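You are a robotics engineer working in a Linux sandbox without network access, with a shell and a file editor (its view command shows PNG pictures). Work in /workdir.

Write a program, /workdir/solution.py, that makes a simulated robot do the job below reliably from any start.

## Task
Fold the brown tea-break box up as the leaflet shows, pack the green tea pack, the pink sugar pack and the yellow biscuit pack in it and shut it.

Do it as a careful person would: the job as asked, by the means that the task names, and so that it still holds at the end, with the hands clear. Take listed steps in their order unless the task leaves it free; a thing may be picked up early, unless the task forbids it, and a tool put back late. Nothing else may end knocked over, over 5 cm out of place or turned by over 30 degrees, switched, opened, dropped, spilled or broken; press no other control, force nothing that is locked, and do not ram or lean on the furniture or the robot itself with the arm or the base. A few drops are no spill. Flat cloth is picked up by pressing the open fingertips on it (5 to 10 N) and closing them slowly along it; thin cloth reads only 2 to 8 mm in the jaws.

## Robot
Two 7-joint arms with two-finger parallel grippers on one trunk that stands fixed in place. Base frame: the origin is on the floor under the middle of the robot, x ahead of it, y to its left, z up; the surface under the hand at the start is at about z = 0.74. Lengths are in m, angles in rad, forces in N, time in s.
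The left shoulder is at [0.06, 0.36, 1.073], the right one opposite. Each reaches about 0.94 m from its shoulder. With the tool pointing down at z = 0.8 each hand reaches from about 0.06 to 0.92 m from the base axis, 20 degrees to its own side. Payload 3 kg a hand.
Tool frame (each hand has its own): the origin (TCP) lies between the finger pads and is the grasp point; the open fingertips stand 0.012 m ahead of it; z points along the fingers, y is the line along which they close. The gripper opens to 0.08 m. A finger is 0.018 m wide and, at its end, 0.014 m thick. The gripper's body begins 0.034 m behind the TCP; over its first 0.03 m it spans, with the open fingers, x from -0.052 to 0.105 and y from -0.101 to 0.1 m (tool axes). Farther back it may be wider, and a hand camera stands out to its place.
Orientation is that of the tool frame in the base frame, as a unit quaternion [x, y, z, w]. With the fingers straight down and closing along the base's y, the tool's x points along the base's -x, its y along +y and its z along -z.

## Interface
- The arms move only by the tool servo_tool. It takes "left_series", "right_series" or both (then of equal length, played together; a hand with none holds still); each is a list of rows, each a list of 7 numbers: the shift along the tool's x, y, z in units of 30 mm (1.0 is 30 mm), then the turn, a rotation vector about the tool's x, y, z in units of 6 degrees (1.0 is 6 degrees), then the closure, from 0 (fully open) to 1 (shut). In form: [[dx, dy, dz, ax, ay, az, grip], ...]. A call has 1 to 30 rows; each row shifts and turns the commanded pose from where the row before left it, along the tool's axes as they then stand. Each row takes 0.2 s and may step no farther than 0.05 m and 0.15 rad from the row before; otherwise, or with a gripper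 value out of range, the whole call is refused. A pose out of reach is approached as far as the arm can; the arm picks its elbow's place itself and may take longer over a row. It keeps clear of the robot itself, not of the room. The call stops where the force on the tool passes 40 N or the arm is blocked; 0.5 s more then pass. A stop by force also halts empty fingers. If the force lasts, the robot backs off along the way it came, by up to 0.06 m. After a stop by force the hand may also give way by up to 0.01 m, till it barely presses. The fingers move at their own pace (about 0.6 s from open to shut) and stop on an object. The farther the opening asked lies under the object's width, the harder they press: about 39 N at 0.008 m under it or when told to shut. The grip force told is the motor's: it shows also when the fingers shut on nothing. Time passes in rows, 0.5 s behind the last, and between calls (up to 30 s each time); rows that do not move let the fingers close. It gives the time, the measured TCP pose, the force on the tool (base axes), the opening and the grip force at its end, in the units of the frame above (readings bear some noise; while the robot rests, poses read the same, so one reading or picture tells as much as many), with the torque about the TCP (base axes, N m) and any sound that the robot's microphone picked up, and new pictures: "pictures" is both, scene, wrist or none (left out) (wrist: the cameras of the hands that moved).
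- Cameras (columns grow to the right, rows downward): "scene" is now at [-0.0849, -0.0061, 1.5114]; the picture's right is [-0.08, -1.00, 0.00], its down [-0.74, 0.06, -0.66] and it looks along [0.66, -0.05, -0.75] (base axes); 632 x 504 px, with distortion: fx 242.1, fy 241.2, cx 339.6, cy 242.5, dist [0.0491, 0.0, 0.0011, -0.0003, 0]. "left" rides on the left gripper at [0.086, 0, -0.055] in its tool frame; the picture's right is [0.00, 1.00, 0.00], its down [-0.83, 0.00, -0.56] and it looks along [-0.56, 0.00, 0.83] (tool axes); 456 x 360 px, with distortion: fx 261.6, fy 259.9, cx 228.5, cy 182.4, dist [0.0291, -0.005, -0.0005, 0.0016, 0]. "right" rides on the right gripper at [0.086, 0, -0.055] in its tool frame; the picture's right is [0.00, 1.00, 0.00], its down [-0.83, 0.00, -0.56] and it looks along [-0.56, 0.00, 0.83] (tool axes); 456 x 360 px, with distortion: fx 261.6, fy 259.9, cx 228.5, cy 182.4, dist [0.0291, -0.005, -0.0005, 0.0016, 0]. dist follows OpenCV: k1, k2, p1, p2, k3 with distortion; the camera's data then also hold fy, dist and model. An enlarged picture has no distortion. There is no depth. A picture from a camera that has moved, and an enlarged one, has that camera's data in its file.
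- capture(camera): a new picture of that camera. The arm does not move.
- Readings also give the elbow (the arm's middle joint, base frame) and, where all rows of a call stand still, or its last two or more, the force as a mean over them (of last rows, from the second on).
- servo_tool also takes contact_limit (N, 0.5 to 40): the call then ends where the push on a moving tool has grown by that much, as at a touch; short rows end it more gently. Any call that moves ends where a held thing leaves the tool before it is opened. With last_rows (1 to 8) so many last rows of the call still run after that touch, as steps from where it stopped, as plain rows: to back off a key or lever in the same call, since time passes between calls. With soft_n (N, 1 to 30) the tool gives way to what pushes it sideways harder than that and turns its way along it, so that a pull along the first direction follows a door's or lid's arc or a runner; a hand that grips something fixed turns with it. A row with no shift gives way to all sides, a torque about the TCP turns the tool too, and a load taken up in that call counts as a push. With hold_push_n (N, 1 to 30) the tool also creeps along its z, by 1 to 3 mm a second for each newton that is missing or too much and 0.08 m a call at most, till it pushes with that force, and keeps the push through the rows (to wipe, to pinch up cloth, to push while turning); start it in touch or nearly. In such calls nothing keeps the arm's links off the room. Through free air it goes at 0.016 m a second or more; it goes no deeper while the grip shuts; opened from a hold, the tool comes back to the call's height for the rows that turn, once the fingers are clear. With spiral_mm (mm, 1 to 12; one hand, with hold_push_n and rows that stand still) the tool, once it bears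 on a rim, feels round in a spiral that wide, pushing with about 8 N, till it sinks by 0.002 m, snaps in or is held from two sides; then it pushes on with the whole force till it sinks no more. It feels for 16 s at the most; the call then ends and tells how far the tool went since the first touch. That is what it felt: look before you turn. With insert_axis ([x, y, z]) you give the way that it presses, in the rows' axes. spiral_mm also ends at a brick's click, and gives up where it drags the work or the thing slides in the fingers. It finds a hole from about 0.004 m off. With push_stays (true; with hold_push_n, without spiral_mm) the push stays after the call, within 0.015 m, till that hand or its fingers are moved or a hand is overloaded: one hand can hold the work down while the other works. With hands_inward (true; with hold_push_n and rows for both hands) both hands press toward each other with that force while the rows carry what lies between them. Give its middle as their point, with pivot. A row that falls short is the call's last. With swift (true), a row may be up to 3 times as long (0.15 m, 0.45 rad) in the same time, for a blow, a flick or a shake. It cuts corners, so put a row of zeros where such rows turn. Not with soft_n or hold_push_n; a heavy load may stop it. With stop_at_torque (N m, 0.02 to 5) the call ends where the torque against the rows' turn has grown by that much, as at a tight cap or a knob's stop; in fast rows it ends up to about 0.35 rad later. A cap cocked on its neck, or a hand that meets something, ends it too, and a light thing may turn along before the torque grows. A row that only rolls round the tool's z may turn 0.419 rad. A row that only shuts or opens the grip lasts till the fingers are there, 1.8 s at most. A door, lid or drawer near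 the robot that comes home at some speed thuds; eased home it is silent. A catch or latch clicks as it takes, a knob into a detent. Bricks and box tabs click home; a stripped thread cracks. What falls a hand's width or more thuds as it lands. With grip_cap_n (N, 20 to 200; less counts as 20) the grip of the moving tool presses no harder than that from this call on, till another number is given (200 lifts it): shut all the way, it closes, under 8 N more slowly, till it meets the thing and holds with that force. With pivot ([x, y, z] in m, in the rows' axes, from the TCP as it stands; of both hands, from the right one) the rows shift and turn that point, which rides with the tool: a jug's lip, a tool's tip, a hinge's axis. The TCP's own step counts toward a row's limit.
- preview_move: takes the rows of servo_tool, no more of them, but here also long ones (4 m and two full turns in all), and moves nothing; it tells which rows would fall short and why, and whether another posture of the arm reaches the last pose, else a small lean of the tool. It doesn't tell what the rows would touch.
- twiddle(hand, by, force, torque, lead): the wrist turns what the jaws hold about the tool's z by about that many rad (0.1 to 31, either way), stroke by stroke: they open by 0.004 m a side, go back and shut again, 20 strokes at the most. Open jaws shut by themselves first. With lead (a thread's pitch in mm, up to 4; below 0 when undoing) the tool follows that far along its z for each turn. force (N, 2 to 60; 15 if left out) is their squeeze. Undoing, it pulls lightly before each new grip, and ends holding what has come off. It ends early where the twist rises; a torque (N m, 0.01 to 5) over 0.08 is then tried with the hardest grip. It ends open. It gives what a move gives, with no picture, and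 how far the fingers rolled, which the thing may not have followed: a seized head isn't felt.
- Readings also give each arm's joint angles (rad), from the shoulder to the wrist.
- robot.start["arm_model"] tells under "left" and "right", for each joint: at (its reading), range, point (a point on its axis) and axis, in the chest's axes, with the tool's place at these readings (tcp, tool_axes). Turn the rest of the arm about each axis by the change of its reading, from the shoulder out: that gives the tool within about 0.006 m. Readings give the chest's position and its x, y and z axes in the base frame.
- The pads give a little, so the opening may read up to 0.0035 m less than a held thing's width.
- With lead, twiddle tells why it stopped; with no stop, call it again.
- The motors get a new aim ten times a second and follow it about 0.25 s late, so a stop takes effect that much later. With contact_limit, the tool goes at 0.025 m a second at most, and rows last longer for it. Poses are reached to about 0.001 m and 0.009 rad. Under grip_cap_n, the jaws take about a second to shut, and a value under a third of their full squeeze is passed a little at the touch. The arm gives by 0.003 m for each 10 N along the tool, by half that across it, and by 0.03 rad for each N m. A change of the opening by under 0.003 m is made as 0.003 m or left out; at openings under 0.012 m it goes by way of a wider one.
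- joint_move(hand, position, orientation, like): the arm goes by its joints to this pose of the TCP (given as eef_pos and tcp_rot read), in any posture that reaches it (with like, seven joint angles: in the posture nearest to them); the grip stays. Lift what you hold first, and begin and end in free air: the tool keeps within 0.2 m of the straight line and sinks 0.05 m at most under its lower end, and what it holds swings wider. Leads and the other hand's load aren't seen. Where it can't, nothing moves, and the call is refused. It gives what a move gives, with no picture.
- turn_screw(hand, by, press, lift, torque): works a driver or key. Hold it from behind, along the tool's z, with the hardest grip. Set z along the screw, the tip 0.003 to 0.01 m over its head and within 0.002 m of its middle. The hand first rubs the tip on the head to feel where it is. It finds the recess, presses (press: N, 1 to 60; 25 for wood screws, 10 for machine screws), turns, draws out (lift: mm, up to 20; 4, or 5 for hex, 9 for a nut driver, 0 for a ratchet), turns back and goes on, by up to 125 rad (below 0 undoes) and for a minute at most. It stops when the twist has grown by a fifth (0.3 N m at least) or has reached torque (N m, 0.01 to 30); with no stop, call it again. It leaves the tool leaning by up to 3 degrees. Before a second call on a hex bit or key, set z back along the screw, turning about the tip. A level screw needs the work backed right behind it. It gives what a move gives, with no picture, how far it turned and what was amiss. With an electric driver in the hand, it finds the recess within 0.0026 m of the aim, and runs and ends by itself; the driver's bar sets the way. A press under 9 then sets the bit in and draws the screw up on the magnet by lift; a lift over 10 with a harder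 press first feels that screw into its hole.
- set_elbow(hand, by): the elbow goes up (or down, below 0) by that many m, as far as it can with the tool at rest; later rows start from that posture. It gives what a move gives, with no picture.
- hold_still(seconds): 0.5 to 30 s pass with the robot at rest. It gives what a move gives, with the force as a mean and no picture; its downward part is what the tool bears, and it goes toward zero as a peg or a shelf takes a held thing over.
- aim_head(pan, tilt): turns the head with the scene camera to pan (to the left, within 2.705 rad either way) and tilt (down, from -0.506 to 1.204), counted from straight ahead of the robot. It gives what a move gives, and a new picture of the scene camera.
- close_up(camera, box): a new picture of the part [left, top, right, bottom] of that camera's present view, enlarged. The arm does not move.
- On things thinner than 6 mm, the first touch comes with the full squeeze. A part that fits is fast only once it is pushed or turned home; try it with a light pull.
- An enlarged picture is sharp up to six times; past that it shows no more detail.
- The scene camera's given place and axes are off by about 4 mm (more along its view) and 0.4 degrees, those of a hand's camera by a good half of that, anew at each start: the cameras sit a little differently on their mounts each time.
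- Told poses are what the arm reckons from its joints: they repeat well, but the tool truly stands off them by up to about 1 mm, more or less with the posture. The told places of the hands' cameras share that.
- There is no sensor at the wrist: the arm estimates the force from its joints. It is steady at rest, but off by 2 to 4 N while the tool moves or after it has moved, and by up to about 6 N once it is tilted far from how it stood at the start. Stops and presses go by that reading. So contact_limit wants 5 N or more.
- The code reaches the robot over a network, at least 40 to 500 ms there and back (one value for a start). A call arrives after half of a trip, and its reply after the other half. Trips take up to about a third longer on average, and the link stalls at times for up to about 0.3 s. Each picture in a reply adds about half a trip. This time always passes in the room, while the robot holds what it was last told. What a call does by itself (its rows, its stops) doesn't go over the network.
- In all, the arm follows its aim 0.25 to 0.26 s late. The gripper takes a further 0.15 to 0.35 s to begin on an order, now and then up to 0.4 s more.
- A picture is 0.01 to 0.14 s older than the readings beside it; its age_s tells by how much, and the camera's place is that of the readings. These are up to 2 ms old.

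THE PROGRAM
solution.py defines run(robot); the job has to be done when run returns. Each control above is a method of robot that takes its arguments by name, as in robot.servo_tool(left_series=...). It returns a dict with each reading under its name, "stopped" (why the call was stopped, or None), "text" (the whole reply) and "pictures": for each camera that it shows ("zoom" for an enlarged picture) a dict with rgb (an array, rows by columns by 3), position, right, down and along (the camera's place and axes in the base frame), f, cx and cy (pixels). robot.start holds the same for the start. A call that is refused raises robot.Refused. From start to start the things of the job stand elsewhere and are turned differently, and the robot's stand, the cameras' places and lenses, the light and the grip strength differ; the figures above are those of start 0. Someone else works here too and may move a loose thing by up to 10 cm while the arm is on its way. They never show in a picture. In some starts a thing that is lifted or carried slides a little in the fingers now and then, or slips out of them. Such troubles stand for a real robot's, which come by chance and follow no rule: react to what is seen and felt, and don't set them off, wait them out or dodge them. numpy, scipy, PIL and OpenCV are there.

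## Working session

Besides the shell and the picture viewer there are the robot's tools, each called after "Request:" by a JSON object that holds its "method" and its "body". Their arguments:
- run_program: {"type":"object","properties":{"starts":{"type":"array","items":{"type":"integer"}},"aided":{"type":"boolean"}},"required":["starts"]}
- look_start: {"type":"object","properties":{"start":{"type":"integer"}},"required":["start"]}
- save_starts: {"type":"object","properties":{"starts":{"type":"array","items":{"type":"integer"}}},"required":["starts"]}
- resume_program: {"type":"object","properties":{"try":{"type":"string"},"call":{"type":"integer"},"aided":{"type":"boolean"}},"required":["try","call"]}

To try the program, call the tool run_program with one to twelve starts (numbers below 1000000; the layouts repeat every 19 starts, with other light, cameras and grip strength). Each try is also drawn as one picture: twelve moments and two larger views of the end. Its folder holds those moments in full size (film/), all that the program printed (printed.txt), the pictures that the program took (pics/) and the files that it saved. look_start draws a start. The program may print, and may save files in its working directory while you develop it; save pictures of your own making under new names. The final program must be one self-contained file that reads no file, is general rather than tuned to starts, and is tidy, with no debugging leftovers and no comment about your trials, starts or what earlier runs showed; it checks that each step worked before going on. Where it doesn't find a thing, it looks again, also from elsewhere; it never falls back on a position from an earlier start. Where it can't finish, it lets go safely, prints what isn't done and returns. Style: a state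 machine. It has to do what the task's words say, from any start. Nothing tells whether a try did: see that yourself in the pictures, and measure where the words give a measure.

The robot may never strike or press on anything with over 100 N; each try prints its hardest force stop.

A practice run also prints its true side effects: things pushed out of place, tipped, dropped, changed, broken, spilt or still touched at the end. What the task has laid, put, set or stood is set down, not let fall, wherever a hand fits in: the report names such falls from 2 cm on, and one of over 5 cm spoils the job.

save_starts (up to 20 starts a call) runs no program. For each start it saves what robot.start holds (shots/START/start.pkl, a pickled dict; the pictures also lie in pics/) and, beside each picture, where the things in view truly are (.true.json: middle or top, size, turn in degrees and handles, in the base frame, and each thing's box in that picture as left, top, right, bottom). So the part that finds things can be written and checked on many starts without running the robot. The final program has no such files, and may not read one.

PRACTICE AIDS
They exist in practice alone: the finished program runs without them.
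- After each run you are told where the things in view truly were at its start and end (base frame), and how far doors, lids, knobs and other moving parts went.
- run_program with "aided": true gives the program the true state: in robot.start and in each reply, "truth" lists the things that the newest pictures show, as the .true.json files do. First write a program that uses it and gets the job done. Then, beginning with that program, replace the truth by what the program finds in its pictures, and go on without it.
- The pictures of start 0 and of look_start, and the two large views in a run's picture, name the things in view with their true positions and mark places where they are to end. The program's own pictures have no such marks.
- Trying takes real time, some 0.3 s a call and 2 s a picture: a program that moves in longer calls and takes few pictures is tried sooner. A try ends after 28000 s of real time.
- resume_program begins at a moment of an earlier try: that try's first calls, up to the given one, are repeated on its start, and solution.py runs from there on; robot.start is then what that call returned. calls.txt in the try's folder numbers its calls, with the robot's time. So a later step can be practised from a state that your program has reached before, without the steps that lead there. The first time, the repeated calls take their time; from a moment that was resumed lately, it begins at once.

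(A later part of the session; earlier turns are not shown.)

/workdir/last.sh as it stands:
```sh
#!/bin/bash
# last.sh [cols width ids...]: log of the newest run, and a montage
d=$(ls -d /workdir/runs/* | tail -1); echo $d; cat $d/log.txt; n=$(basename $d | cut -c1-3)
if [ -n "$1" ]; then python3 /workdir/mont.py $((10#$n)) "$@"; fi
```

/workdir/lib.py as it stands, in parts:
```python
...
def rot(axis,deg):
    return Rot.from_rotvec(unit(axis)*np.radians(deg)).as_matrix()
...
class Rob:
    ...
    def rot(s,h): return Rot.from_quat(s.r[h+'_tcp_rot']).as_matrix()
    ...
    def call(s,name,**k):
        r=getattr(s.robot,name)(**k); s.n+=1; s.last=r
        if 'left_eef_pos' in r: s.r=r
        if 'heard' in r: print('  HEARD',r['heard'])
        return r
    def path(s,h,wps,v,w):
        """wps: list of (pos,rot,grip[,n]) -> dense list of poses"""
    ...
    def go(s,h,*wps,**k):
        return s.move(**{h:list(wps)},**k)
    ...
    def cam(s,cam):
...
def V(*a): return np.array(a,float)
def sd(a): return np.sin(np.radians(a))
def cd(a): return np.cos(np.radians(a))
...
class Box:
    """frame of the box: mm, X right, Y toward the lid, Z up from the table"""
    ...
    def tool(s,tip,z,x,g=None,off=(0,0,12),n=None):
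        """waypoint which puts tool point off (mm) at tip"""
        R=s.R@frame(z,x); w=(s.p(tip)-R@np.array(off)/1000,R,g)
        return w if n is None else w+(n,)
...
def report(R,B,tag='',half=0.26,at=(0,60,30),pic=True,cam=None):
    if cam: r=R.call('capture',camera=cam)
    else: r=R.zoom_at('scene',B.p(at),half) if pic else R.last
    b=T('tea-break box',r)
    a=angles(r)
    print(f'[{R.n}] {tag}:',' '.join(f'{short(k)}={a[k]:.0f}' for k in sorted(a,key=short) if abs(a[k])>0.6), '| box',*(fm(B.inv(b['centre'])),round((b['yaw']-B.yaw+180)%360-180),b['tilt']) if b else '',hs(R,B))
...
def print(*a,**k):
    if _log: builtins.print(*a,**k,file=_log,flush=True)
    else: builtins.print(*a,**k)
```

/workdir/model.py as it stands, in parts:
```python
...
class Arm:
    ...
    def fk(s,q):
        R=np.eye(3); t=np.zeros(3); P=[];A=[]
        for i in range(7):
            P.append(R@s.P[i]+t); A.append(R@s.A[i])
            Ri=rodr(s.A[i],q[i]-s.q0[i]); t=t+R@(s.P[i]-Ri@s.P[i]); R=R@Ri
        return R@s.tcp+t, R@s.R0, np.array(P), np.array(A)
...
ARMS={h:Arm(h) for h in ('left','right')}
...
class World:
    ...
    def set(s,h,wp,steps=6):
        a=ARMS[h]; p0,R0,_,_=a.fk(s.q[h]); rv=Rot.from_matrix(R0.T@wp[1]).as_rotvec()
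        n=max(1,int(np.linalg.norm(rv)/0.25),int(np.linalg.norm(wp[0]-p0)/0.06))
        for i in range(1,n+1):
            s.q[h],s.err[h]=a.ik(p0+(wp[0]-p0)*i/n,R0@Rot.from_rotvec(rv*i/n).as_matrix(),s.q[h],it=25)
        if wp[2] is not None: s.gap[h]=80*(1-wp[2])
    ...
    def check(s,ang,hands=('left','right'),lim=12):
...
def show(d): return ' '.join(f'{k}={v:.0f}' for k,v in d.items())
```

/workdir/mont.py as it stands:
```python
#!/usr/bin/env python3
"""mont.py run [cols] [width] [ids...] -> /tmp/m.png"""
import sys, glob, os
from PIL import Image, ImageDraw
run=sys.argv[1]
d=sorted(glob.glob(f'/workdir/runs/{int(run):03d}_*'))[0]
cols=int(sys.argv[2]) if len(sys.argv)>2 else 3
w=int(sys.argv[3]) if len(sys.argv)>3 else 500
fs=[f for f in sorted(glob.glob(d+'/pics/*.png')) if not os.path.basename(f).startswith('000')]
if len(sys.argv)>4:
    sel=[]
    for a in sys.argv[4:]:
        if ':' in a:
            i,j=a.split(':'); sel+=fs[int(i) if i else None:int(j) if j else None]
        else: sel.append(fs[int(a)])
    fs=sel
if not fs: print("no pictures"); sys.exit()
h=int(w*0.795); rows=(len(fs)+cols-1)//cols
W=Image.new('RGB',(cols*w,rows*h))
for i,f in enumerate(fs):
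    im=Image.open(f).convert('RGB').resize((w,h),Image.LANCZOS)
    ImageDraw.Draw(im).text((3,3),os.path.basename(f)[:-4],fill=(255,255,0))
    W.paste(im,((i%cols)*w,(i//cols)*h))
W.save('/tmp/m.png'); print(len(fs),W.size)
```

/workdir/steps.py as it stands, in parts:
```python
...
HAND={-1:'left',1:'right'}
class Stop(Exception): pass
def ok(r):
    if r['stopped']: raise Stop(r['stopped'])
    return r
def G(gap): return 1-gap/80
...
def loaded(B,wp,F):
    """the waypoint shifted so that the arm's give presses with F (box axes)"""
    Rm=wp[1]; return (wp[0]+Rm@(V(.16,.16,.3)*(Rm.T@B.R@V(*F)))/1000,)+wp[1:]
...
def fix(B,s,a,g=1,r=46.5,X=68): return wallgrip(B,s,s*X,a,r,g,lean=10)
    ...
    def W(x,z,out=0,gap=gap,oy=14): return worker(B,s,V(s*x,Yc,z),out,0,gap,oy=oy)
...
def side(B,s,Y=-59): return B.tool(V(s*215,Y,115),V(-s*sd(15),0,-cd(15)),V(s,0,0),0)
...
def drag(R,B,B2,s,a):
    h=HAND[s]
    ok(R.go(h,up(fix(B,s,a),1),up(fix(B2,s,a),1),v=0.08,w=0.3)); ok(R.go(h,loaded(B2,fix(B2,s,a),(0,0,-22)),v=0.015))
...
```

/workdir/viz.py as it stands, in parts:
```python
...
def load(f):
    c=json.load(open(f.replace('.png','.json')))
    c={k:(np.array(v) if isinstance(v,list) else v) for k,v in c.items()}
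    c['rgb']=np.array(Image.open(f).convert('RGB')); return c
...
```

```bash
cd /workdir; ls runs/054_start1 runs/054_start1/film; cat runs/054_start1/log.txt | tail -30
```

```text
runs/054_start1:
calls.txt
film
film.png
log.txt
pics
printed.txt
solution.py

runs/054_start1/film:
00_187s.png
01_197s.png
02_197s.png
03_208s.png
04_221s.png
05_234s.png
06_234s.png
07_246s.png
08_261s.png
09_275s.png
10_275s.png
11_281s.png
[3] tilted: B=90 F=90 lFe=83 rBe=90 rFe=90 rI=98 rO=90 rT=82 | box (0,0,22) 0 3 | l(-278.1,-30.2,4.2) F(1,-1,1) g42.1 | r(66.5,-57.2,58.1) F(1,-0,-0) g2.9 e-0.29
236.0/5.2
[6] down: B=90 F=90 lFe=83 lI=3 lO=4 lT=4 rBe=90 rFe=90 rI=98 rO=90 rT=82 | box (1,-0,2) 0 0 | l(-269.3,-29.6,3.9) F(-4,-1,-0) g41.4 | r(67.5,-58.7,34.2) F(3,-3,7) g2.9 e-0.28
[8] lead: B=90 F=90 lFe=83 lI=15 lO=10 lT=31 rBe=90 rFe=90 rI=98 rO=90 rT=82 | box (1,-0,2) 0 0 | l(-240.4,-29.9,56.2) F(-4,-1,-1) g41.8 | r(67.4,-58.5,34.1) F(2,-2,8) g2.9 e-0.28
[10] up: B=90 F=90 lBe=87 lFe=87 lI=14 lO=52 lT=46 rBe=90 rFe=90 rI=98 rO=90 rT=82 | box (0,0,2) 1 0 | l(-159.7,-30.5,104.3) F(-3,-1,-1) g41.8 | r(66.5,-58.7,34.2) F(1,-2,9) g2.9 e-0.28
[12] F90: B=90 F=90 lBe=88 lFe=87 lI=14 lO=59 lT=47 rBe=90 rFe=90 rI=98 rO=90 rT=82 | box (0,0,1) 0 0 | l(-144.7,-30.2,105.6) F(-2,-2,1) g41.8 | r(66.3,-58.9,34.2) F(0,-2,7) g2.9 e-0.28
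[14] 135: B=90 F=90 lFe=88 lI=14 lO=75 lT=60 rBe=90 rFe=90 rI=98 rO=90 rT=82 | box (0,0,2) 1 0 | l(-109.7,-30.3,94.8) F(-1,-1,2) g42.1 | r(66.2,-58.7,34.1) F(1,-2,6) g2.9 e-0.28
[16] a: B=90 F=90 lFe=90 lI=12 lO=90 lT=60 rBe=90 rFe=90 rI=98 rO=90 rT=82 | box (0,0,2) 1 0 | l(-85.7,-30.3,83.8) F(-4,-2,1) g41.8 | r(66.1,-58.6,34.1) F(-0,-2,9) g2.9 e-0.28
[18] 60: B=90 F=90 lFe=90 lI=13 lO=87 lT=90 rBe=90 rFe=90 rI=98 rO=90 rT=82 | box (0,0,2) 0 0 | l(-86.8,-30.6,59.7) F(1,-1,3) g49.7 | r(66.0,-58.6,34.1) F(-0,0,5) g2.9 e-0.28
[20] 24: B=90 F=90 lFe=90 lI=42 lO=89 lT=98 rBe=90 rFe=90 rI=98 rO=90 rT=82 | box (0,0,1) 0 0 | l(-86.5,-30.4,24.2) F(1,-3,3) g50.0 | r(66.0,-58.7,34.0) F(-1,-1,6) g2.9 e-0.28
[22] 0: B=90 F=90 lFe=90 lI=110 lO=90 lT=70 rBe=90 rFe=90 rI=98 rO=90 rT=82 | box (0,0,2) 0 0 | l(-99.8,-29.6,26.2) F(2,-4,5) g9.0 | r(66.5,-58.6,33.9) F(-1,0,4) g2.9 e-0.28
[24] 18: B=90 F=90 lFe=90 lI=110 lO=90 lT=70 rBe=90 rFe=90 rI=98 rO=90 rT=82 | box (0,0,1) 0 0 | l(-99.7,-29.6,26.1) F(-2,-8,18) g9.0 | r(66.4,-58.6,33.9) F(-2,0,5) g2.9 e-0.28
[26] 15: B=90 F=90 lFe=90 lI=108 lO=90 lT=72 rBe=90 rFe=90 rI=98 rO=90 rT=82 | box (0,0,1) 0 0 | l(-99.6,-29.4,25.9) F(-2,-10,25) g9.0 | r(66.5,-58.7,33.9) F(-2,1,5) g2.9 e-0.28
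  HEARD click, click
[28] 13: B=90 F=90 lFe=90 lI=100 lO=90 lT=81 rBe=90 rFe=90 rI=98 rO=90 rT=82 | box (1,-0,1) 0 0 | l(-99.3,-29.3,24.4) F(-4,-10,27) g9.4 | r(66.5,-58.8,33.8) F(-2,1,5) g2.9 e-0.28
[31] open: B=90 F=90 lFe=90 lI=98 lO=90 lT=81 rBe=90 rFe=90 rI=98 rO=90 rT=82 | box (0,0,2) 0 0 | l(-100.6,-30.2,89.4) F(1,-2,-1) g30.2 | r(66.2,-59.1,33.8) F(-1,1,6) g2.9 e-0.28
```

View /workdir/start0/pics/000_scene.png

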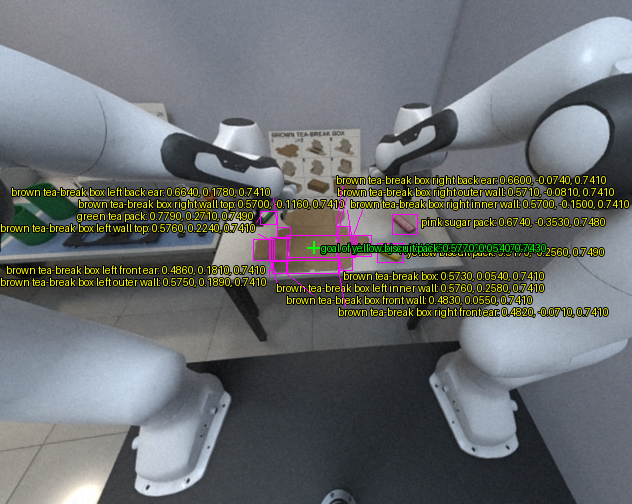

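```bash
cd /workdir; ./last.sh 2 600 -1 -2 >/dev/null; ls runs/054_start1/pics | tail -3; python3 - <<'E'
import json,glob
f=sorted(glob.glob('/workdir/shots/1/pics/*scene*.true.json'))[0]
for t in json.load(open(f)) if isinstance(json.load(open(f)),list) else json.load(open(f)).get('things',[]):
    print({k:v for k,v in t.items() if k not in('box',)})
E
```

```text
235_zoom.png
238_zoom.json
238_zoom.png
{'name': 'brown tea-break box', 'centre': [0.456, 0.022, 0.741], 'size': [0.206, 0.118, 0.003], 'yaw': -88.0, 'tilt': 0, 'foot_top_z': [0.74, 0.743]}
{'name': 'green tea pack', 'centre': [0.764, 0.262, 0.749], 'size': [0.1, 0.056, 0.018], 'yaw': 165.0, 'tilt': 0, 'foot_top_z': [0.74, 0.758]}
{'name': 'brown tea-break box inside', 'top': [0.46, 0.022, 0.743], 'size': [0.162, 0.091], 'yaw': -88.0}
{'name': 'pink sugar pack', 'centre': [0.527, -0.311, 0.748], 'size': [0.105, 0.045, 0.017], 'yaw': -104.0, 'tilt': 0, 'foot_top_z': [0.74, 0.757]}
{'name': 'yellow biscuit pack', 'centre': [0.62, -0.225, 0.749], 'size': [0.09, 0.05, 0.018], 'yaw': 92.0, 'tilt': 0, 'foot_top_z': [0.74, 0.758]}
{'name': 'brown tea-break box right lid wing', 'centre': [0.639, -0.088, 0.741], 'handles': [[0.652, -0.111, 0.741]], 'moves': 'turns', 'axis': [-1.0, -0.03, 0.0], 'pivot': [0.636, -0.065, 0.741], 'now': 0.0, 'shut_open': [90.0, 0.0]}
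{'name': 'brown tea-break box right inner wall', 'centre': [0.462, -0.182, 0.741], 'handles': [[0.463, -0.206, 0.741]], 'moves': 'turns', 'axis': [-1.0, -0.03, 0.0], 'pivot': [0.461, -0.151, 0.741], 'now': 0.0, 'shut_open': [90.0, 0.0]}
{'name': 'brown tea-break box right back ear', 'centre': [0.549, -0.102, 0.741], 'handles': [[0.546, -0.123, 0.741]], 'moves': 'turns', 'axis': [-1.0, -0.03, 0.0], 'pivot': [0.55, -0.076, 0.741], 'now': 0.0, 'shut_open': [90.0, 0.0]}
{'name': 'brown tea-break box left back ear', 'centre': [0.541, 0.15, 0.741], 'handles': [[0.537, 0.171, 0.741]], 'moves': 'turns', 'axis': [1.0, 0.03, 0.0], 'pivot': [0.544, 0.124, 0.741], 'now': 0.0, 'shut_open': [90.0, 0.0]}
{'name': 'brown tea-break box right wall top', 'centre': [0.461, -0.148, 0.741], 'moves': 'turns', 'axis': [-1.0, -0.03, 0.0], 'pivot': [0.461, -0.145, 0.741], 'now': 0.0, 'shut_open': [90.0, 0.0]}
{'name': 'brown tea-break box left lid wing', 'centre': [0.633, 0.142, 0.741], 'handles': [[0.644, 0.165, 0.741]], 'moves': 'turns', 'axis': [1.0, 0.03, 0.0], 'pivot': [0.631, 0.119, 0.741], 'now': 0.0, 'shut_open': [90.0, 0.0]}
{'name': 'brown tea-break box left outer wall', 'centre': [0.452, 0.157, 0.741], 'moves': 'turns', 'axis': [1.0, 0.03, 0.0], 'pivot': [0.453, 0.125, 0.741], 'now': -0.0, 'shut_open': [90.0, 0.0]}
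{'name': 'brown tea-break box left wall top', 'centre': [0.451, 0.191, 0.741], 'moves': 'turns', 'axis': [1.0, 0.03, 0.0], 'pivot': [0.451, 0.188, 0.741], 'now': 0.0, 'shut_open': [90.0, 0.0]}
{'name': 'brown tea-break box back wall', 'centre': [0.547, 0.024, 0.741], 'moves': 'turns', 'axis': [0.03, -1.0, 0.0], 'pivot': [0.515, 0.023, 0.741], 'now': -0.0, 'shut_open': [90.0, 0.0]}
{'name': 'brown tea-break box right outer wall', 'centre': [0.46, -0.113, 0.741], 'moves': 'turns', 'axis': [-1.0, -0.03, 0.0], 'pivot': [0.459, -0.082, 0.741], 'now': -0.0, 'shut_open': [90.0, 0.0]}
{'name': 'brown tea-break box left inner wall', 'centre': [0.45, 0.226, 0.741], 'handles': [[0.449, 0.249, 0.741]], 'moves': 'turns', 'axis': [1.0, 0.03, 0.0], 'pivot': [0.451, 0.195, 0.741], 'now': 0.0, 'shut_open': [90.0, 0.0]}
```

View /tmp/m.png

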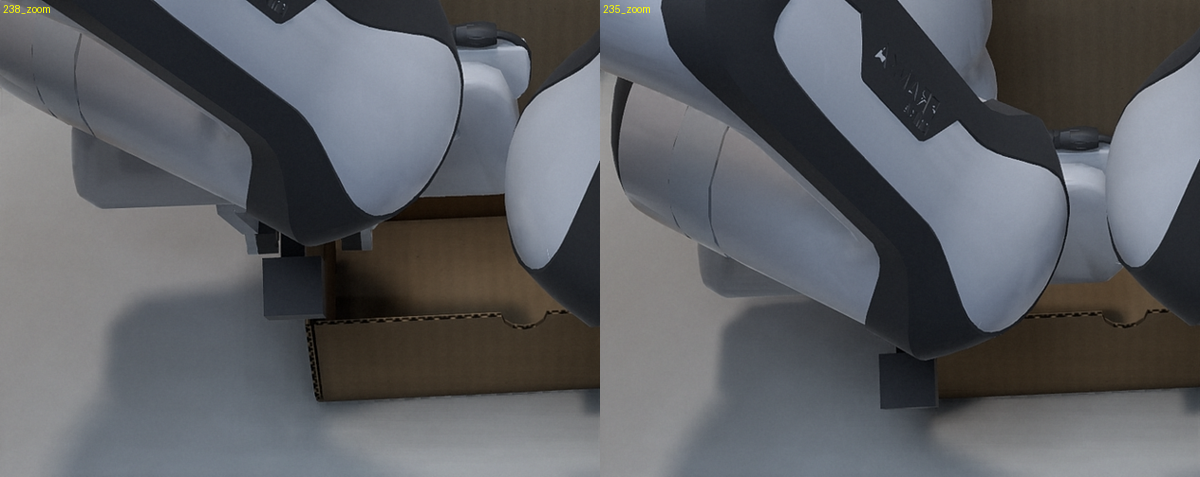

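```bash
cd /workdir; cat > t.py <<'E'
from model import *
from steps import *
np.set_printoptions(precision=2)
ER=dict(F=90,B=90,rO=90,rT=90,rI=90,lO=90,lT=90,lI=90,rFe=90,lFe=90,rBe=90,lBe=90)
for h,a in ARMS.items(): print(h,a.lim.T,a.q0)
def P(B,s,X,Y,Zt,lean,gap,yaw=0):
    Rz=rot(Z,s*yaw)
    return B.tool(V(s*X,Y,Zt),Rz@V(-s*sd(lean),0,-cd(lean)),Rz@V(s,0,0),G(gap))
for bx,by in ((.53,0),(.53,.05),(.47,.05)):
 for s in (1,-1):
  B=Box(bx,by*s,-90); W=World(B); h=HAND[s]
  W.set(HAND[-s],fix(B,-s,90))
  for lean,X,Y in ((30,130,110),(50,130,110),(65,130,110),(65,100,50),(65,65,45),(80,65,45)):
    W.set(h,P(B,s,X,Y,125,lean,30)); print(bx,by,s,lean,X,Y,show(W.check(dict(ER,rLw=160,lLw=160))),W.q[h].round(2),ARMS[h].fk(W.q[h])[2][3].round(2))
E
python3 t.py
```

```text
left [[-2.86 -1.73 -2.86  0.1  -2.86 -0.58 -3.65]
 [ 2.86  1.73  2.86  3.04  2.86  3.12  2.08]] [ 0.31 -0.12  0.1   2.43  0.02  0.84  0.39]
right [[-2.86 -1.73 -2.86  0.1  -2.86 -0.58 -3.65]
 [ 2.86  1.73  2.86  3.04  2.86  3.12  2.08]] [ 0.13  0.05  0.08  2.24 -0.    0.85  0.21]
0.53 0 1 30 130 110 l.body-lLw=2 l.tip-F=-1 l.flare-F=6 AA=200 [-0.14  0.5   0.45  2.03  0.55  0.58 -1.78] [ 0.28 -0.35  1.31]
0.53 0 1 50 130 110 l.body-lLw=2 l.tip-F=-1 l.flare-F=6 AA=273 wall=63 [-0.4   0.62  0.66  2.02  0.88  0.67 -2.15] [ 0.3  -0.41  1.29]
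0.53 0 1 65 130 110 l.body-lLw=2 l.tip-F=-1 l.flare-F=6 AA=299 wall=25 [-0.54  0.75  0.74  1.98  1.01  0.8  -2.35] [ 0.31 -0.45  1.26]
0.53 0 1 65 100 50 l.body-lLw=2 l.tip-F=-1 l.flare-F=6 AA=249 wall=30 [-0.59  0.67  0.84  2.17  1.16  0.71 -2.47] [ 0.29 -0.44  1.29]
0.53 0 1 65 65 45 l.body-lLw=2 l.tip-F=-1 l.flare-F=6 r.body-L=5 r.body-rLw=5 r.cw-L=11 r.cw-Tuck=8 r.tip-L=-0 r.tip-rLw=1 r.flare-L=8 r.flare-rLw=9 AA=214 wall=43 [-0.53  0.7   0.87  2.16  1.2   0.65 -2.48] [ 0.3  -0.43  1.28]
0.53 0 1 80 65 45 l.body-lLw=2 l.tip-F=-1 l.flare-F=6 r.tip-L=-0 r.tip-rLw=2 r.flare-L=8 r.flare-rLw=9 AA=226 wall=6 [-0.63  0.86  0.89  2.12  1.25  0.82 -2.63] [ 0.32 -0.47  1.24]
0.53 0 -1 30 130 110 r.body-rLw=2 r.tip-F=-1 r.flare-F=6 AA=200 [ 0.05  0.47  0.26  2.02  0.69  0.63 -1.86] [0.27 0.33 1.32]
0.53 0 -1 50 130 110 r.body-rLw=2 r.tip-F=-1 r.flare-F=6 AA=273 [-0.19  0.55  0.42  2.    1.03  0.77 -2.23] [0.29 0.37 1.3 ]
0.53 0 -1 65 130 110 r.body-rLw=2 r.tip-F=-1 r.flare-F=6 AA=299 [-0.32  0.65  0.49  1.97  1.18  0.94 -2.42] [0.31 0.4  1.28]
0.53 0 -1 65 100 50 r.body-rLw=2 r.tip-F=-1 r.flare-F=6 AA=249 [-0.33  0.55  0.56  2.15  1.32  0.87 -2.53] [0.29 0.39 1.31]
0.53 0 -1 65 65 45 l.body-L=5 l.body-lLw=5 l.cw-L=11 l.cw-Tuck=8 l.tip-L=-0 l.tip-lLw=1 l.flare-L=8 l.flare-lLw=9 r.body-rLw=2 r.tip-F=-1 r.flare-F=6 AA=214 [-0.28  0.57  0.59  2.14  1.37  0.82 -2.53] [0.29 0.38 1.3 ]
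0.53 0 -1 80 65 45 l.tip-L=-0 l.tip-lLw=2 l.flare-L=8 l.flare-lLw=9 r.body-rLw=2 r.tip-F=-1 r.flare-F=6 AA=226 [-0.37  0.7   0.61  2.11  1.44  1.02 -2.68] [0.31 0.41 1.27]
0.53 0.05 1 30 130 110 l.body-lLw=2 l.tip-F=-1 l.flare-F=6 AA=202 [-0.09  0.55  0.49  1.99  0.49  0.54 -1.66] [ 0.29 -0.34  1.3 ]
0.53 0.05 1 50 130 110 l.body-lLw=2 l.tip-F=-1 l.flare-F=6 AA=271 wall=69 [-0.39  0.69  0.76  1.99  0.81  0.57 -2.06] [ 0.31 -0.4   1.28]
0.53 0.05 1 65 130 110 l.body-lLw=2 l.tip-F=-1 l.flare-F=6 AA=299 wall=26 [-0.55  0.84  0.87  1.97  0.95  0.66 -2.29] [ 0.32 -0.45  1.24]
0.53 0.05 1 65 100 50 l.body-lLw=2 l.tip-F=-1 l.flare-F=6 AA=249 wall=25 [-0.6   0.81  0.99  2.14  1.09  0.54 -2.41] [ 0.31 -0.45  1.26]
0.53 0.05 1 65 65 45 l.body-lLw=2 l.tip-F=-1 l.flare-F=6 r.body-L=5 r.body-rLw=5 r.cw-L=11 r.cw-Tuck=8 r.tip-L=-0 r.tip-rLw=1 r.flare-L=8 r.flare-rLw=9 AA=214 wall=34 [-0.54  0.85  1.01  2.11  1.12  0.47 -2.41] [ 0.32 -0.44  1.25]
0.53 0.05 1 80 65 45 l.body-lLw=2 l.tip-F=-1 l.flare-F=6 r.tip-L=-0 r.tip-rLw=2 r.flare-L=8 r.flare-rLw=9 AA=226 wall=-8 [-0.64  1.04  1.04  2.08  1.16  0.61 -2.6 ] [ 0.34 -0.48  1.2 ]
0.53 0.05 -1 30 130 110 r.body-rLw=2 r.tip-F=-1 r.flare-F=6 AA=200 [ 0.07  0.52  0.33  1.97  0.63  0.58 -1.75] [0.28 0.32 1.31]
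0.53 0.05 -1 50 130 110 r.body-rLw=2 r.tip-F=-1 r.flare-F=6 AA=273 [-0.21  0.61  0.55  1.97  0.99  0.66 -2.16] [0.3  0.37 1.29]
0.53 0.05 -1 65 130 110 r.body-rLw=2 r.tip-F=-1 r.flare-F=6 AA=299 [-0.35  0.72  0.64  1.94  1.15  0.8  -2.38] [0.32 0.4  1.27]
0.53 0.05 -1 65 100 50 r.body-rLw=2 r.tip-F=-1 r.flare-F=6 AA=249 [-0.38  0.64  0.73  2.12  1.3   0.72 -2.5 ] [0.3  0.4  1.29]
0.53 0.05 -1 65 65 45 l.body-L=5 l.body-lLw=5 l.cw-L=11 l.cw-Tuck=8 l.tip-L=-0 l.tip-lLw=1 l.flare-L=8 l.flare-lLw=9 r.body-rLw=2 r.tip-F=-1 r.flare-F=6 AA=214 [-0.32  0.67  0.75  2.09  1.35  0.66 -2.5 ] [0.31 0.38 1.28]
0.53 0.05 -1 80 65 45 l.tip-L=-0 l.tip-lLw=2 l.flare-L=8 l.flare-lLw=9 r.body-rLw=2 r.tip-F=-1 r.flare-F=6 AA=226 [-0.42  0.81  0.78  2.06  1.42  0.85 -2.68] [0.33 0.42 1.25]
0.47 0.05 1 30 130 110 l.body-lLw=2 l.tip-F=-1 l.flare-F=6 AA=200 [-0.05  0.41  0.49  2.18  0.68  0.48 -1.78] [ 0.26 -0.33  1.33]
0.47 0.05 1 50 130 110 l.body-lLw=2 l.tip-F=-1 l.flare-F=6 AA=264 [-0.34  0.52  0.71  2.17  1.08  0.58 -2.25] [ 0.28 -0.38  1.32]
0.47 0.05 1 65 130 110 l.body-lLw=2 l.tip-F=-1 l.flare-F=6 AA=295 wall=51 [-0.48  0.65  0.78  2.15  1.23  0.73 -2.49] [ 0.3  -0.42  1.29]
0.47 0.05 1 65 100 50 l.body-lLw=2 l.tip-F=-1 l.flare-F=6 AA=241 wall=62 [-0.51  0.58  0.88  2.29  1.41  0.66 -2.62] [ 0.28 -0.41  1.31]
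0.47 0.05 1 65 65 45 l.body-lLw=2 l.tip-F=-1 l.flare-F=6 r.body-L=5 r.body-rLw=5 r.cw-L=11 r.cw-Tuck=8 r.tip-L=-0 r.tip-rLw=1 r.flare-L=8 r.flare-rLw=9 AA=207 wall=76 [-0.44  0.62  0.9   2.26  1.47  0.6  -2.63] [ 0.29 -0.4   1.3 ]
0.47 0.05 1 80 65 45 l.body-lLw=2 l.tip-F=-1 l.flare-F=6 r.tip-L=-0 r.tip-rLw=2 r.flare-L=8 r.flare-rLw=9 AA=226 wall=41 [-0.52  0.77  0.89  2.24  1.5   0.81 -2.8 ] [ 0.31 -0.43  1.26]
0.47 0.05 -1 30 130 110 r.body-rLw=2 r.tip-F=-1 r.flare-F=6 AA=200 [ 0.15  0.38  0.28  2.17  0.81  0.53 -1.86] [0.25 0.31 1.34]
0.47 0.05 -1 50 130 110 r.body-rLw=2 r.tip-F=-1 r.flare-F=6 AA=274 [-0.09  0.45  0.44  2.16  1.22  0.69 -2.32] [0.27 0.34 1.32]
0.47 0.05 -1 65 130 110 r.body-rLw=2 r.tip-F=-1 r.flare-F=6 AA=299 [-0.21  0.54  0.48  2.14  1.38  0.89 -2.53] [0.29 0.37 1.31]
0.47 0.05 -1 65 100 50 r.body-rLw=2 r.tip-F=-1 r.flare-F=6 AA=249 [-0.2   0.45  0.55  2.29  1.54  0.84 -2.64] [0.27 0.36 1.33]
0.47 0.05 -1 65 65 45 l.body-L=5 l.body-lLw=5 l.cw-L=11 l.cw-Tuck=8 l.tip-L=-0 l.tip-lLw=1 l.flare-L=8 l.flare-lLw=9 r.body-rLw=2 r.tip-F=-1 r.flare-F=6 AA=214 [-0.14  0.48  0.58  2.26  1.6   0.79 -2.64] [0.27 0.34 1.32]
0.47 0.05 -1 80 65 45 l.tip-L=-0 l.tip-lLw=2 l.flare-L=8 l.flare-lLw=9 r.body-rLw=2 r.tip-F=-1 r.flare-F=6 AA=226 [-0.23  0.6   0.57  2.24  1.65  1.03 -2.8 ] [0.3  0.37 1.29]
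```

```bash
cd /workdir
cat >> steps.py <<'E'
def flank(B,s,X,Y,gap,Zt=130,lean=52):
    """hand from the side, closing along Y: inner corner of the front pad at X,Y"""
    return B.tool(V(s*X,Y,Zt),V(-s*sd(lean),0,-cd(lean)),V(s,0,0),G(gap),off=(-9,s*gap/2,12))
def wing(R,B,s,rep,end=15,hold=6):
    h=HAND[s]; F=lambda *a,**k: flank(B,s,*a,**k)
    ok(R.go(h,F(190,-20,0,Zt=170),F(185,88,0,Zt=170),F(132,88,0,Zt=136))); rep('behind')
    ok(R.go(h,F(132,62,0,Zt=136),F(127,42,0,Zt=136),F(114,27,20,Zt=136),F(98,22,44,Zt=136),v=0.08)); rep('swept')
    ok(R.go(h,F(72,24,44,Zt=136),v=0.06)); rep('in')
    ok(R.go(h,*[F(72,62-g,g,Zt=136)+(1,) for g in np.linspace(36,end,5)],F(72,62-end,end,Zt=136)+(3,),v=0.06)); rep('pinched')
    R.call('hold_still',seconds=hold)
    ok(R.go(h,F(74,30,36,Zt=136)+(3,),F(125,28,36,Zt=136),F(190,0,36,Zt=170),v=0.12)); rep('released')
E
cat > solution.py <<'E'
import sys; sys.path.insert(0,'/workdir')
from steps import *
def run(robot):
    R=Rob(robot); R.cam('scene')
    B=Box(.53,-0.05,-90)
    R.cmd['right']=loaded(B,fix(B,1,90),(0,0,-15))[:2]
    def rep(tag): report(R,B,tag,half=0.2,at=(0,30,100))
    try:
        ok(R.go('left',side(B,-1)))
        B2=Box(.53,0,-90); drag(R,B,B2,1,90); B=B2
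        wing(R,B,-1,rep,end=20)
    except Stop: rep('stop')
E
cat > t.py <<'E'
from model import *
from steps import *
np.set_printoptions(precision=2)
ER=dict(F=90,B=90,rO=90,rT=90,rI=90,lO=90,lT=90,lI=90,rFe=90,lFe=90,rBe=90,lBe=90)
for s in (-1,):
  B=Box(.53,0,-90); W=World(B); h=HAND[s]
  W.set(HAND[-s],fix(B,-s,90)); W.set(h,side(B,s))
  for a,ph in (((190,-20,0,170),0),((185,30,0,170),0),((185,88,0,170),0),((132,88,0,136),0),((132,62,0,136),15),((127,42,0,136),42),((114,27,20,136),66),((98,22,44,136),86),((72,24,44,136),125),((72,47,15,136),155),((125,28,36,136),85)):
    W.set(h,flank(B,s,*a)); print(a,show(W.check(dict(ER,lLw=ph))),W.q[h][4:6].round(2))
E
python3 t.py
```

```text
(190, -20, 0, 170) r.tip-F=-1 r.flare-F=6 AA=317 [1.25 0.99]
(185, 30, 0, 170) r.tip-F=-1 r.flare-F=6 AA=320 [1.23 1.01]
(185, 88, 0, 170) r.tip-F=-1 r.flare-F=6 AA=336 [1.19 1.05]
(132, 88, 0, 136) l.flare-lLw=11 r.tip-F=-1 r.flare-F=6 AA=281 [1.28 0.96]
(132, 62, 0, 136) l.tip-lLw=-1 l.flare-lLw=2 r.tip-F=-1 r.flare-F=6 AA=273 [1.3  0.94]
(127, 42, 0, 136) l.tip-lLw=-1 l.flare-lLw=9 r.tip-F=-1 r.flare-F=6 AA=263 [1.33 0.91]
(114, 27, 20, 136) l.tip-lLw=-0 r.tip-F=-1 r.flare-F=6 AA=249 [1.35 0.89]
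(98, 22, 44, 136) l.tip-lLw=1 r.tip-F=-1 r.flare-F=6 AA=236 [1.36 0.87]
(72, 24, 44, 136) l.body-L=9 l.body-lLw=9 l.cw-Tuck=4 l.tip-lLw=2 r.tip-F=-1 r.flare-F=6 AA=212 [1.38 0.84]
(72, 47, 15, 136) l.body-L=9 l.body-lLw=9 l.cw-Tuck=3 l.tip-L=2 l.tip-lLw=1 l.flare-L=10 l.flare-lLw=10 r.tip-F=-1 r.flare-F=6 AA=215 [1.36 0.84]
(125, 28, 36, 136) r.tip-F=-1 r.flare-F=6 AA=262 [1.32 0.9 ]
```

Request:
{"method": "resume_program", "body": {"try": "054_start1", "call": 198, "aided": true}}

```text
start 1: the program ran to its end; ended at 305 s after 14 calls; force stops 0; side effects: tea mailer front is still touched; picture: runs/055_start1/film.png
truly, at the start (base frame, m): brown tea-break box middle [0.456, 0.022, 0.741], turned -88.0 degrees; green tea pack middle [0.764, 0.262, 0.749], turned 165.0 degrees; brown tea-break box inside top [0.46, 0.022, 0.743], turned -88.0 degrees; pink sugar pack middle [0.527, -0.311, 0.748], turned -104.0 degrees; yellow biscuit pack middle [0.62, -0.225, 0.749], turned 92.0 degrees; brown tea-break box right lid wing middle [0.639, -0.088, 0.741], turned to 0.0 degrees (shut 90.0, open 0.0); brown tea-break box right inner wall middle [0.462, -0.182, 0.741], turned to 0.0 degrees (shut 90.0, open 0.0); brown tea-break box right back ear middle [0.549, -0.102, 0.741], turned to 0.0 degrees (shut 90.0, open 0.0); brown tea-break box left back ear middle [0.541, 0.15, 0.741], turned to 0.0 degrees (shut 90.0, open 0.0); brown tea-break box right wall top middle [0.461, -0.148, 0.741], turned to 0.0 degrees (shut 90.0, open 0.0); brown tea-break box left lid wing middle [0.633, 0.142, 0.741], turned to 0.0 degrees (shut 90.0, open 0.0); brown tea-break box left outer wall middle [0.452, 0.157, 0.741], turned to -0.0 degrees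 (shut 90.0, open 0.0); brown tea-break box left wall top middle [0.451, 0.191, 0.741], turned to 0.0 degrees (shut 90.0, open 0.0); brown tea-break box back wall middle [0.547, 0.024, 0.741], turned to -0.0 degrees (shut 90.0, open 0.0); brown tea-break box right outer wall middle [0.46, -0.113, 0.741], turned to -0.0 degrees (shut 90.0, open 0.0); brown tea-break box left inner wall middle [0.45, 0.226, 0.741], turned to 0.0 degrees (shut 90.0, open 0.0)
truly, at the end (base frame, m): brown tea-break box middle [0.531, 0.0, 0.742], turned -90.0 degrees; green tea pack middle [0.764, 0.262, 0.749], turned 165.0 degrees; brown tea-break box inside top [0.535, 0.0, 0.743], turned -90.0 degrees; pink sugar pack middle [0.527, -0.311, 0.748], turned -104.0 degrees; yellow biscuit pack middle [0.62, -0.225, 0.749], turned 92.0 degrees; brown tea-break box right inner wall middle [0.531, -0.096, 0.775], turned to 97.6 degrees (shut 90.0, open 0.0); brown tea-break box front wall middle [0.472, 0.0, 0.773], turned to 89.6 degrees (shut 90.0, open 0.0); brown tea-break box right outer wall middle [0.531, -0.103, 0.773], turned to 89.6 degrees (shut 90.0, open 0.0); brown tea-break box right wall top middle [0.531, -0.1, 0.805], turned to 81.7 degrees (shut 90.0, open 0.0); brown tea-break box left lid wing middle [0.566, 0.096, 0.863], turned to 82.6 degrees (shut 90.0, open 0.0); brown tea-break box back wall middle [0.59, 0.001, 0.773], turned to 90.2 degrees (shut 90.0, open 0.0); brown tea-break box left wall top middle [0.53, 0.101, 0.805], turned to 81.0 degrees (shut 90.0, open 0.0); brown tea-break box lid middle [0.589, 0.001, 0.862], turned to -0.2 degrees (shut 90.0, open 0.0); brown tea-break box left outer wall middle [0.53, 0.104, 0.773], turned to 89.6 degrees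 (shut 90.0, open 0.0); brown tea-break box left back ear middle [0.563, 0.101, 0.772], turned to 89.5 degrees (shut 90.0, open 0.0); brown tea-break box left inner wall middle [0.53, 0.097, 0.775], turned to 98.2 degrees (shut 90.0, open 0.0)
truly, parts that move: brown tea-break box right lid wing turns from 90 (shut) to 0 (open) degrees: 0 at the start, 0 to 0 on the way, 0 at the end; brown tea-break box right inner wall turns from 90 (shut) to 0 (open) degrees: 0 at the start, 0 to 97.6 on the way, 97.6 at the end; brown tea-break box right back ear turns from 90 (shut) to 0 (open) degrees: 0 at the start, 0 to 0 on the way, 0 at the end; brown tea-break box left back ear turns from 90 (shut) to 0 (open) degrees: 0 at the start, 0 to 90 on the way, 89.5 at the end; brown tea-break box right wall top turns from 90 (shut) to 0 (open) degrees: 0 at the start, 0 to 81.7 on the way, 81.7 at the end; brown tea-break box left lid wing turns from 90 (shut) to 0 (open) degrees: 0 at the start, 0 to 140.1 on the way, 82.6 at the end; brown tea-break box left outer wall turns from 90 (shut) to 0 (open) degrees: -0 at the start, -0 to 90.4 on the way, 89.6 at the end; brown tea-break box left wall top turns from 90 (shut) to 0 (open) degrees: 0 at the start, -0.2 to 98.1 on the way, 81 at the end
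```

```bash
cd /workdir; ./last.sh 3 450
```

```text
/workdir/runs/055_start1
[5] behind: B=90 F=90 lBe=90 lI=98 lO=90 lT=81 rI=98 rO=90 rT=82 | box (-1,0,2) 0 0 | l(-136.8,88.3,128.9) F(1,-1,-0) | r(65.5,-58.5,33.5) F(1,-2,9) g2.9 e-0.26
[7] swept: B=91 F=91 L=7 lBe=90 lFe=90 lI=98 lLw=82 lO=90 lT=81 rI=98 rO=90 rT=82 | box (-1,0,4) 1 3 | l(-104.4,44.0,128.5) F(-2,2,-1) g43.9 | r(65.4,-58.9,33.5) F(2,-5,12) g2.9 e-0.26
[9] in: B=90 F=90 L=-1 lBe=90 lFe=90 lI=98 lLw=118 lO=90 lT=81 rI=98 rO=90 rT=82 | box (0,2,2) 0 0 | l(-77.9,45.3,128.7) F(0,-0,-0) g44.3 | r(65.7,-57.7,33.4) F(-1,-1,9) g2.9 e-0.26
[11] pinched: B=90 F=90 lBe=90 lFe=90 lI=98 lLw=140 lO=90 lT=81 rI=98 rO=90 rT=82 | box (0,2,1) 0 0 | l(-77.5,51.6,129.0) F(1,-2,-1) g19.8 | r(65.8,-57.9,33.3) F(1,-2,11) g2.9 e-0.26
[14] released: B=90 F=90 lBe=90 lFe=90 lI=98 lLw=83 lO=90 lT=81 rI=98 rO=90 rT=82 | box (0,1,2) 0 0 | l(-195.5,18.5,162.4) F(3,-1,-0) g35.6 | r(65.7,-58.2,33.2) F(1,-1,7) g2.9 e-0.26
6 (1350, 714)
```

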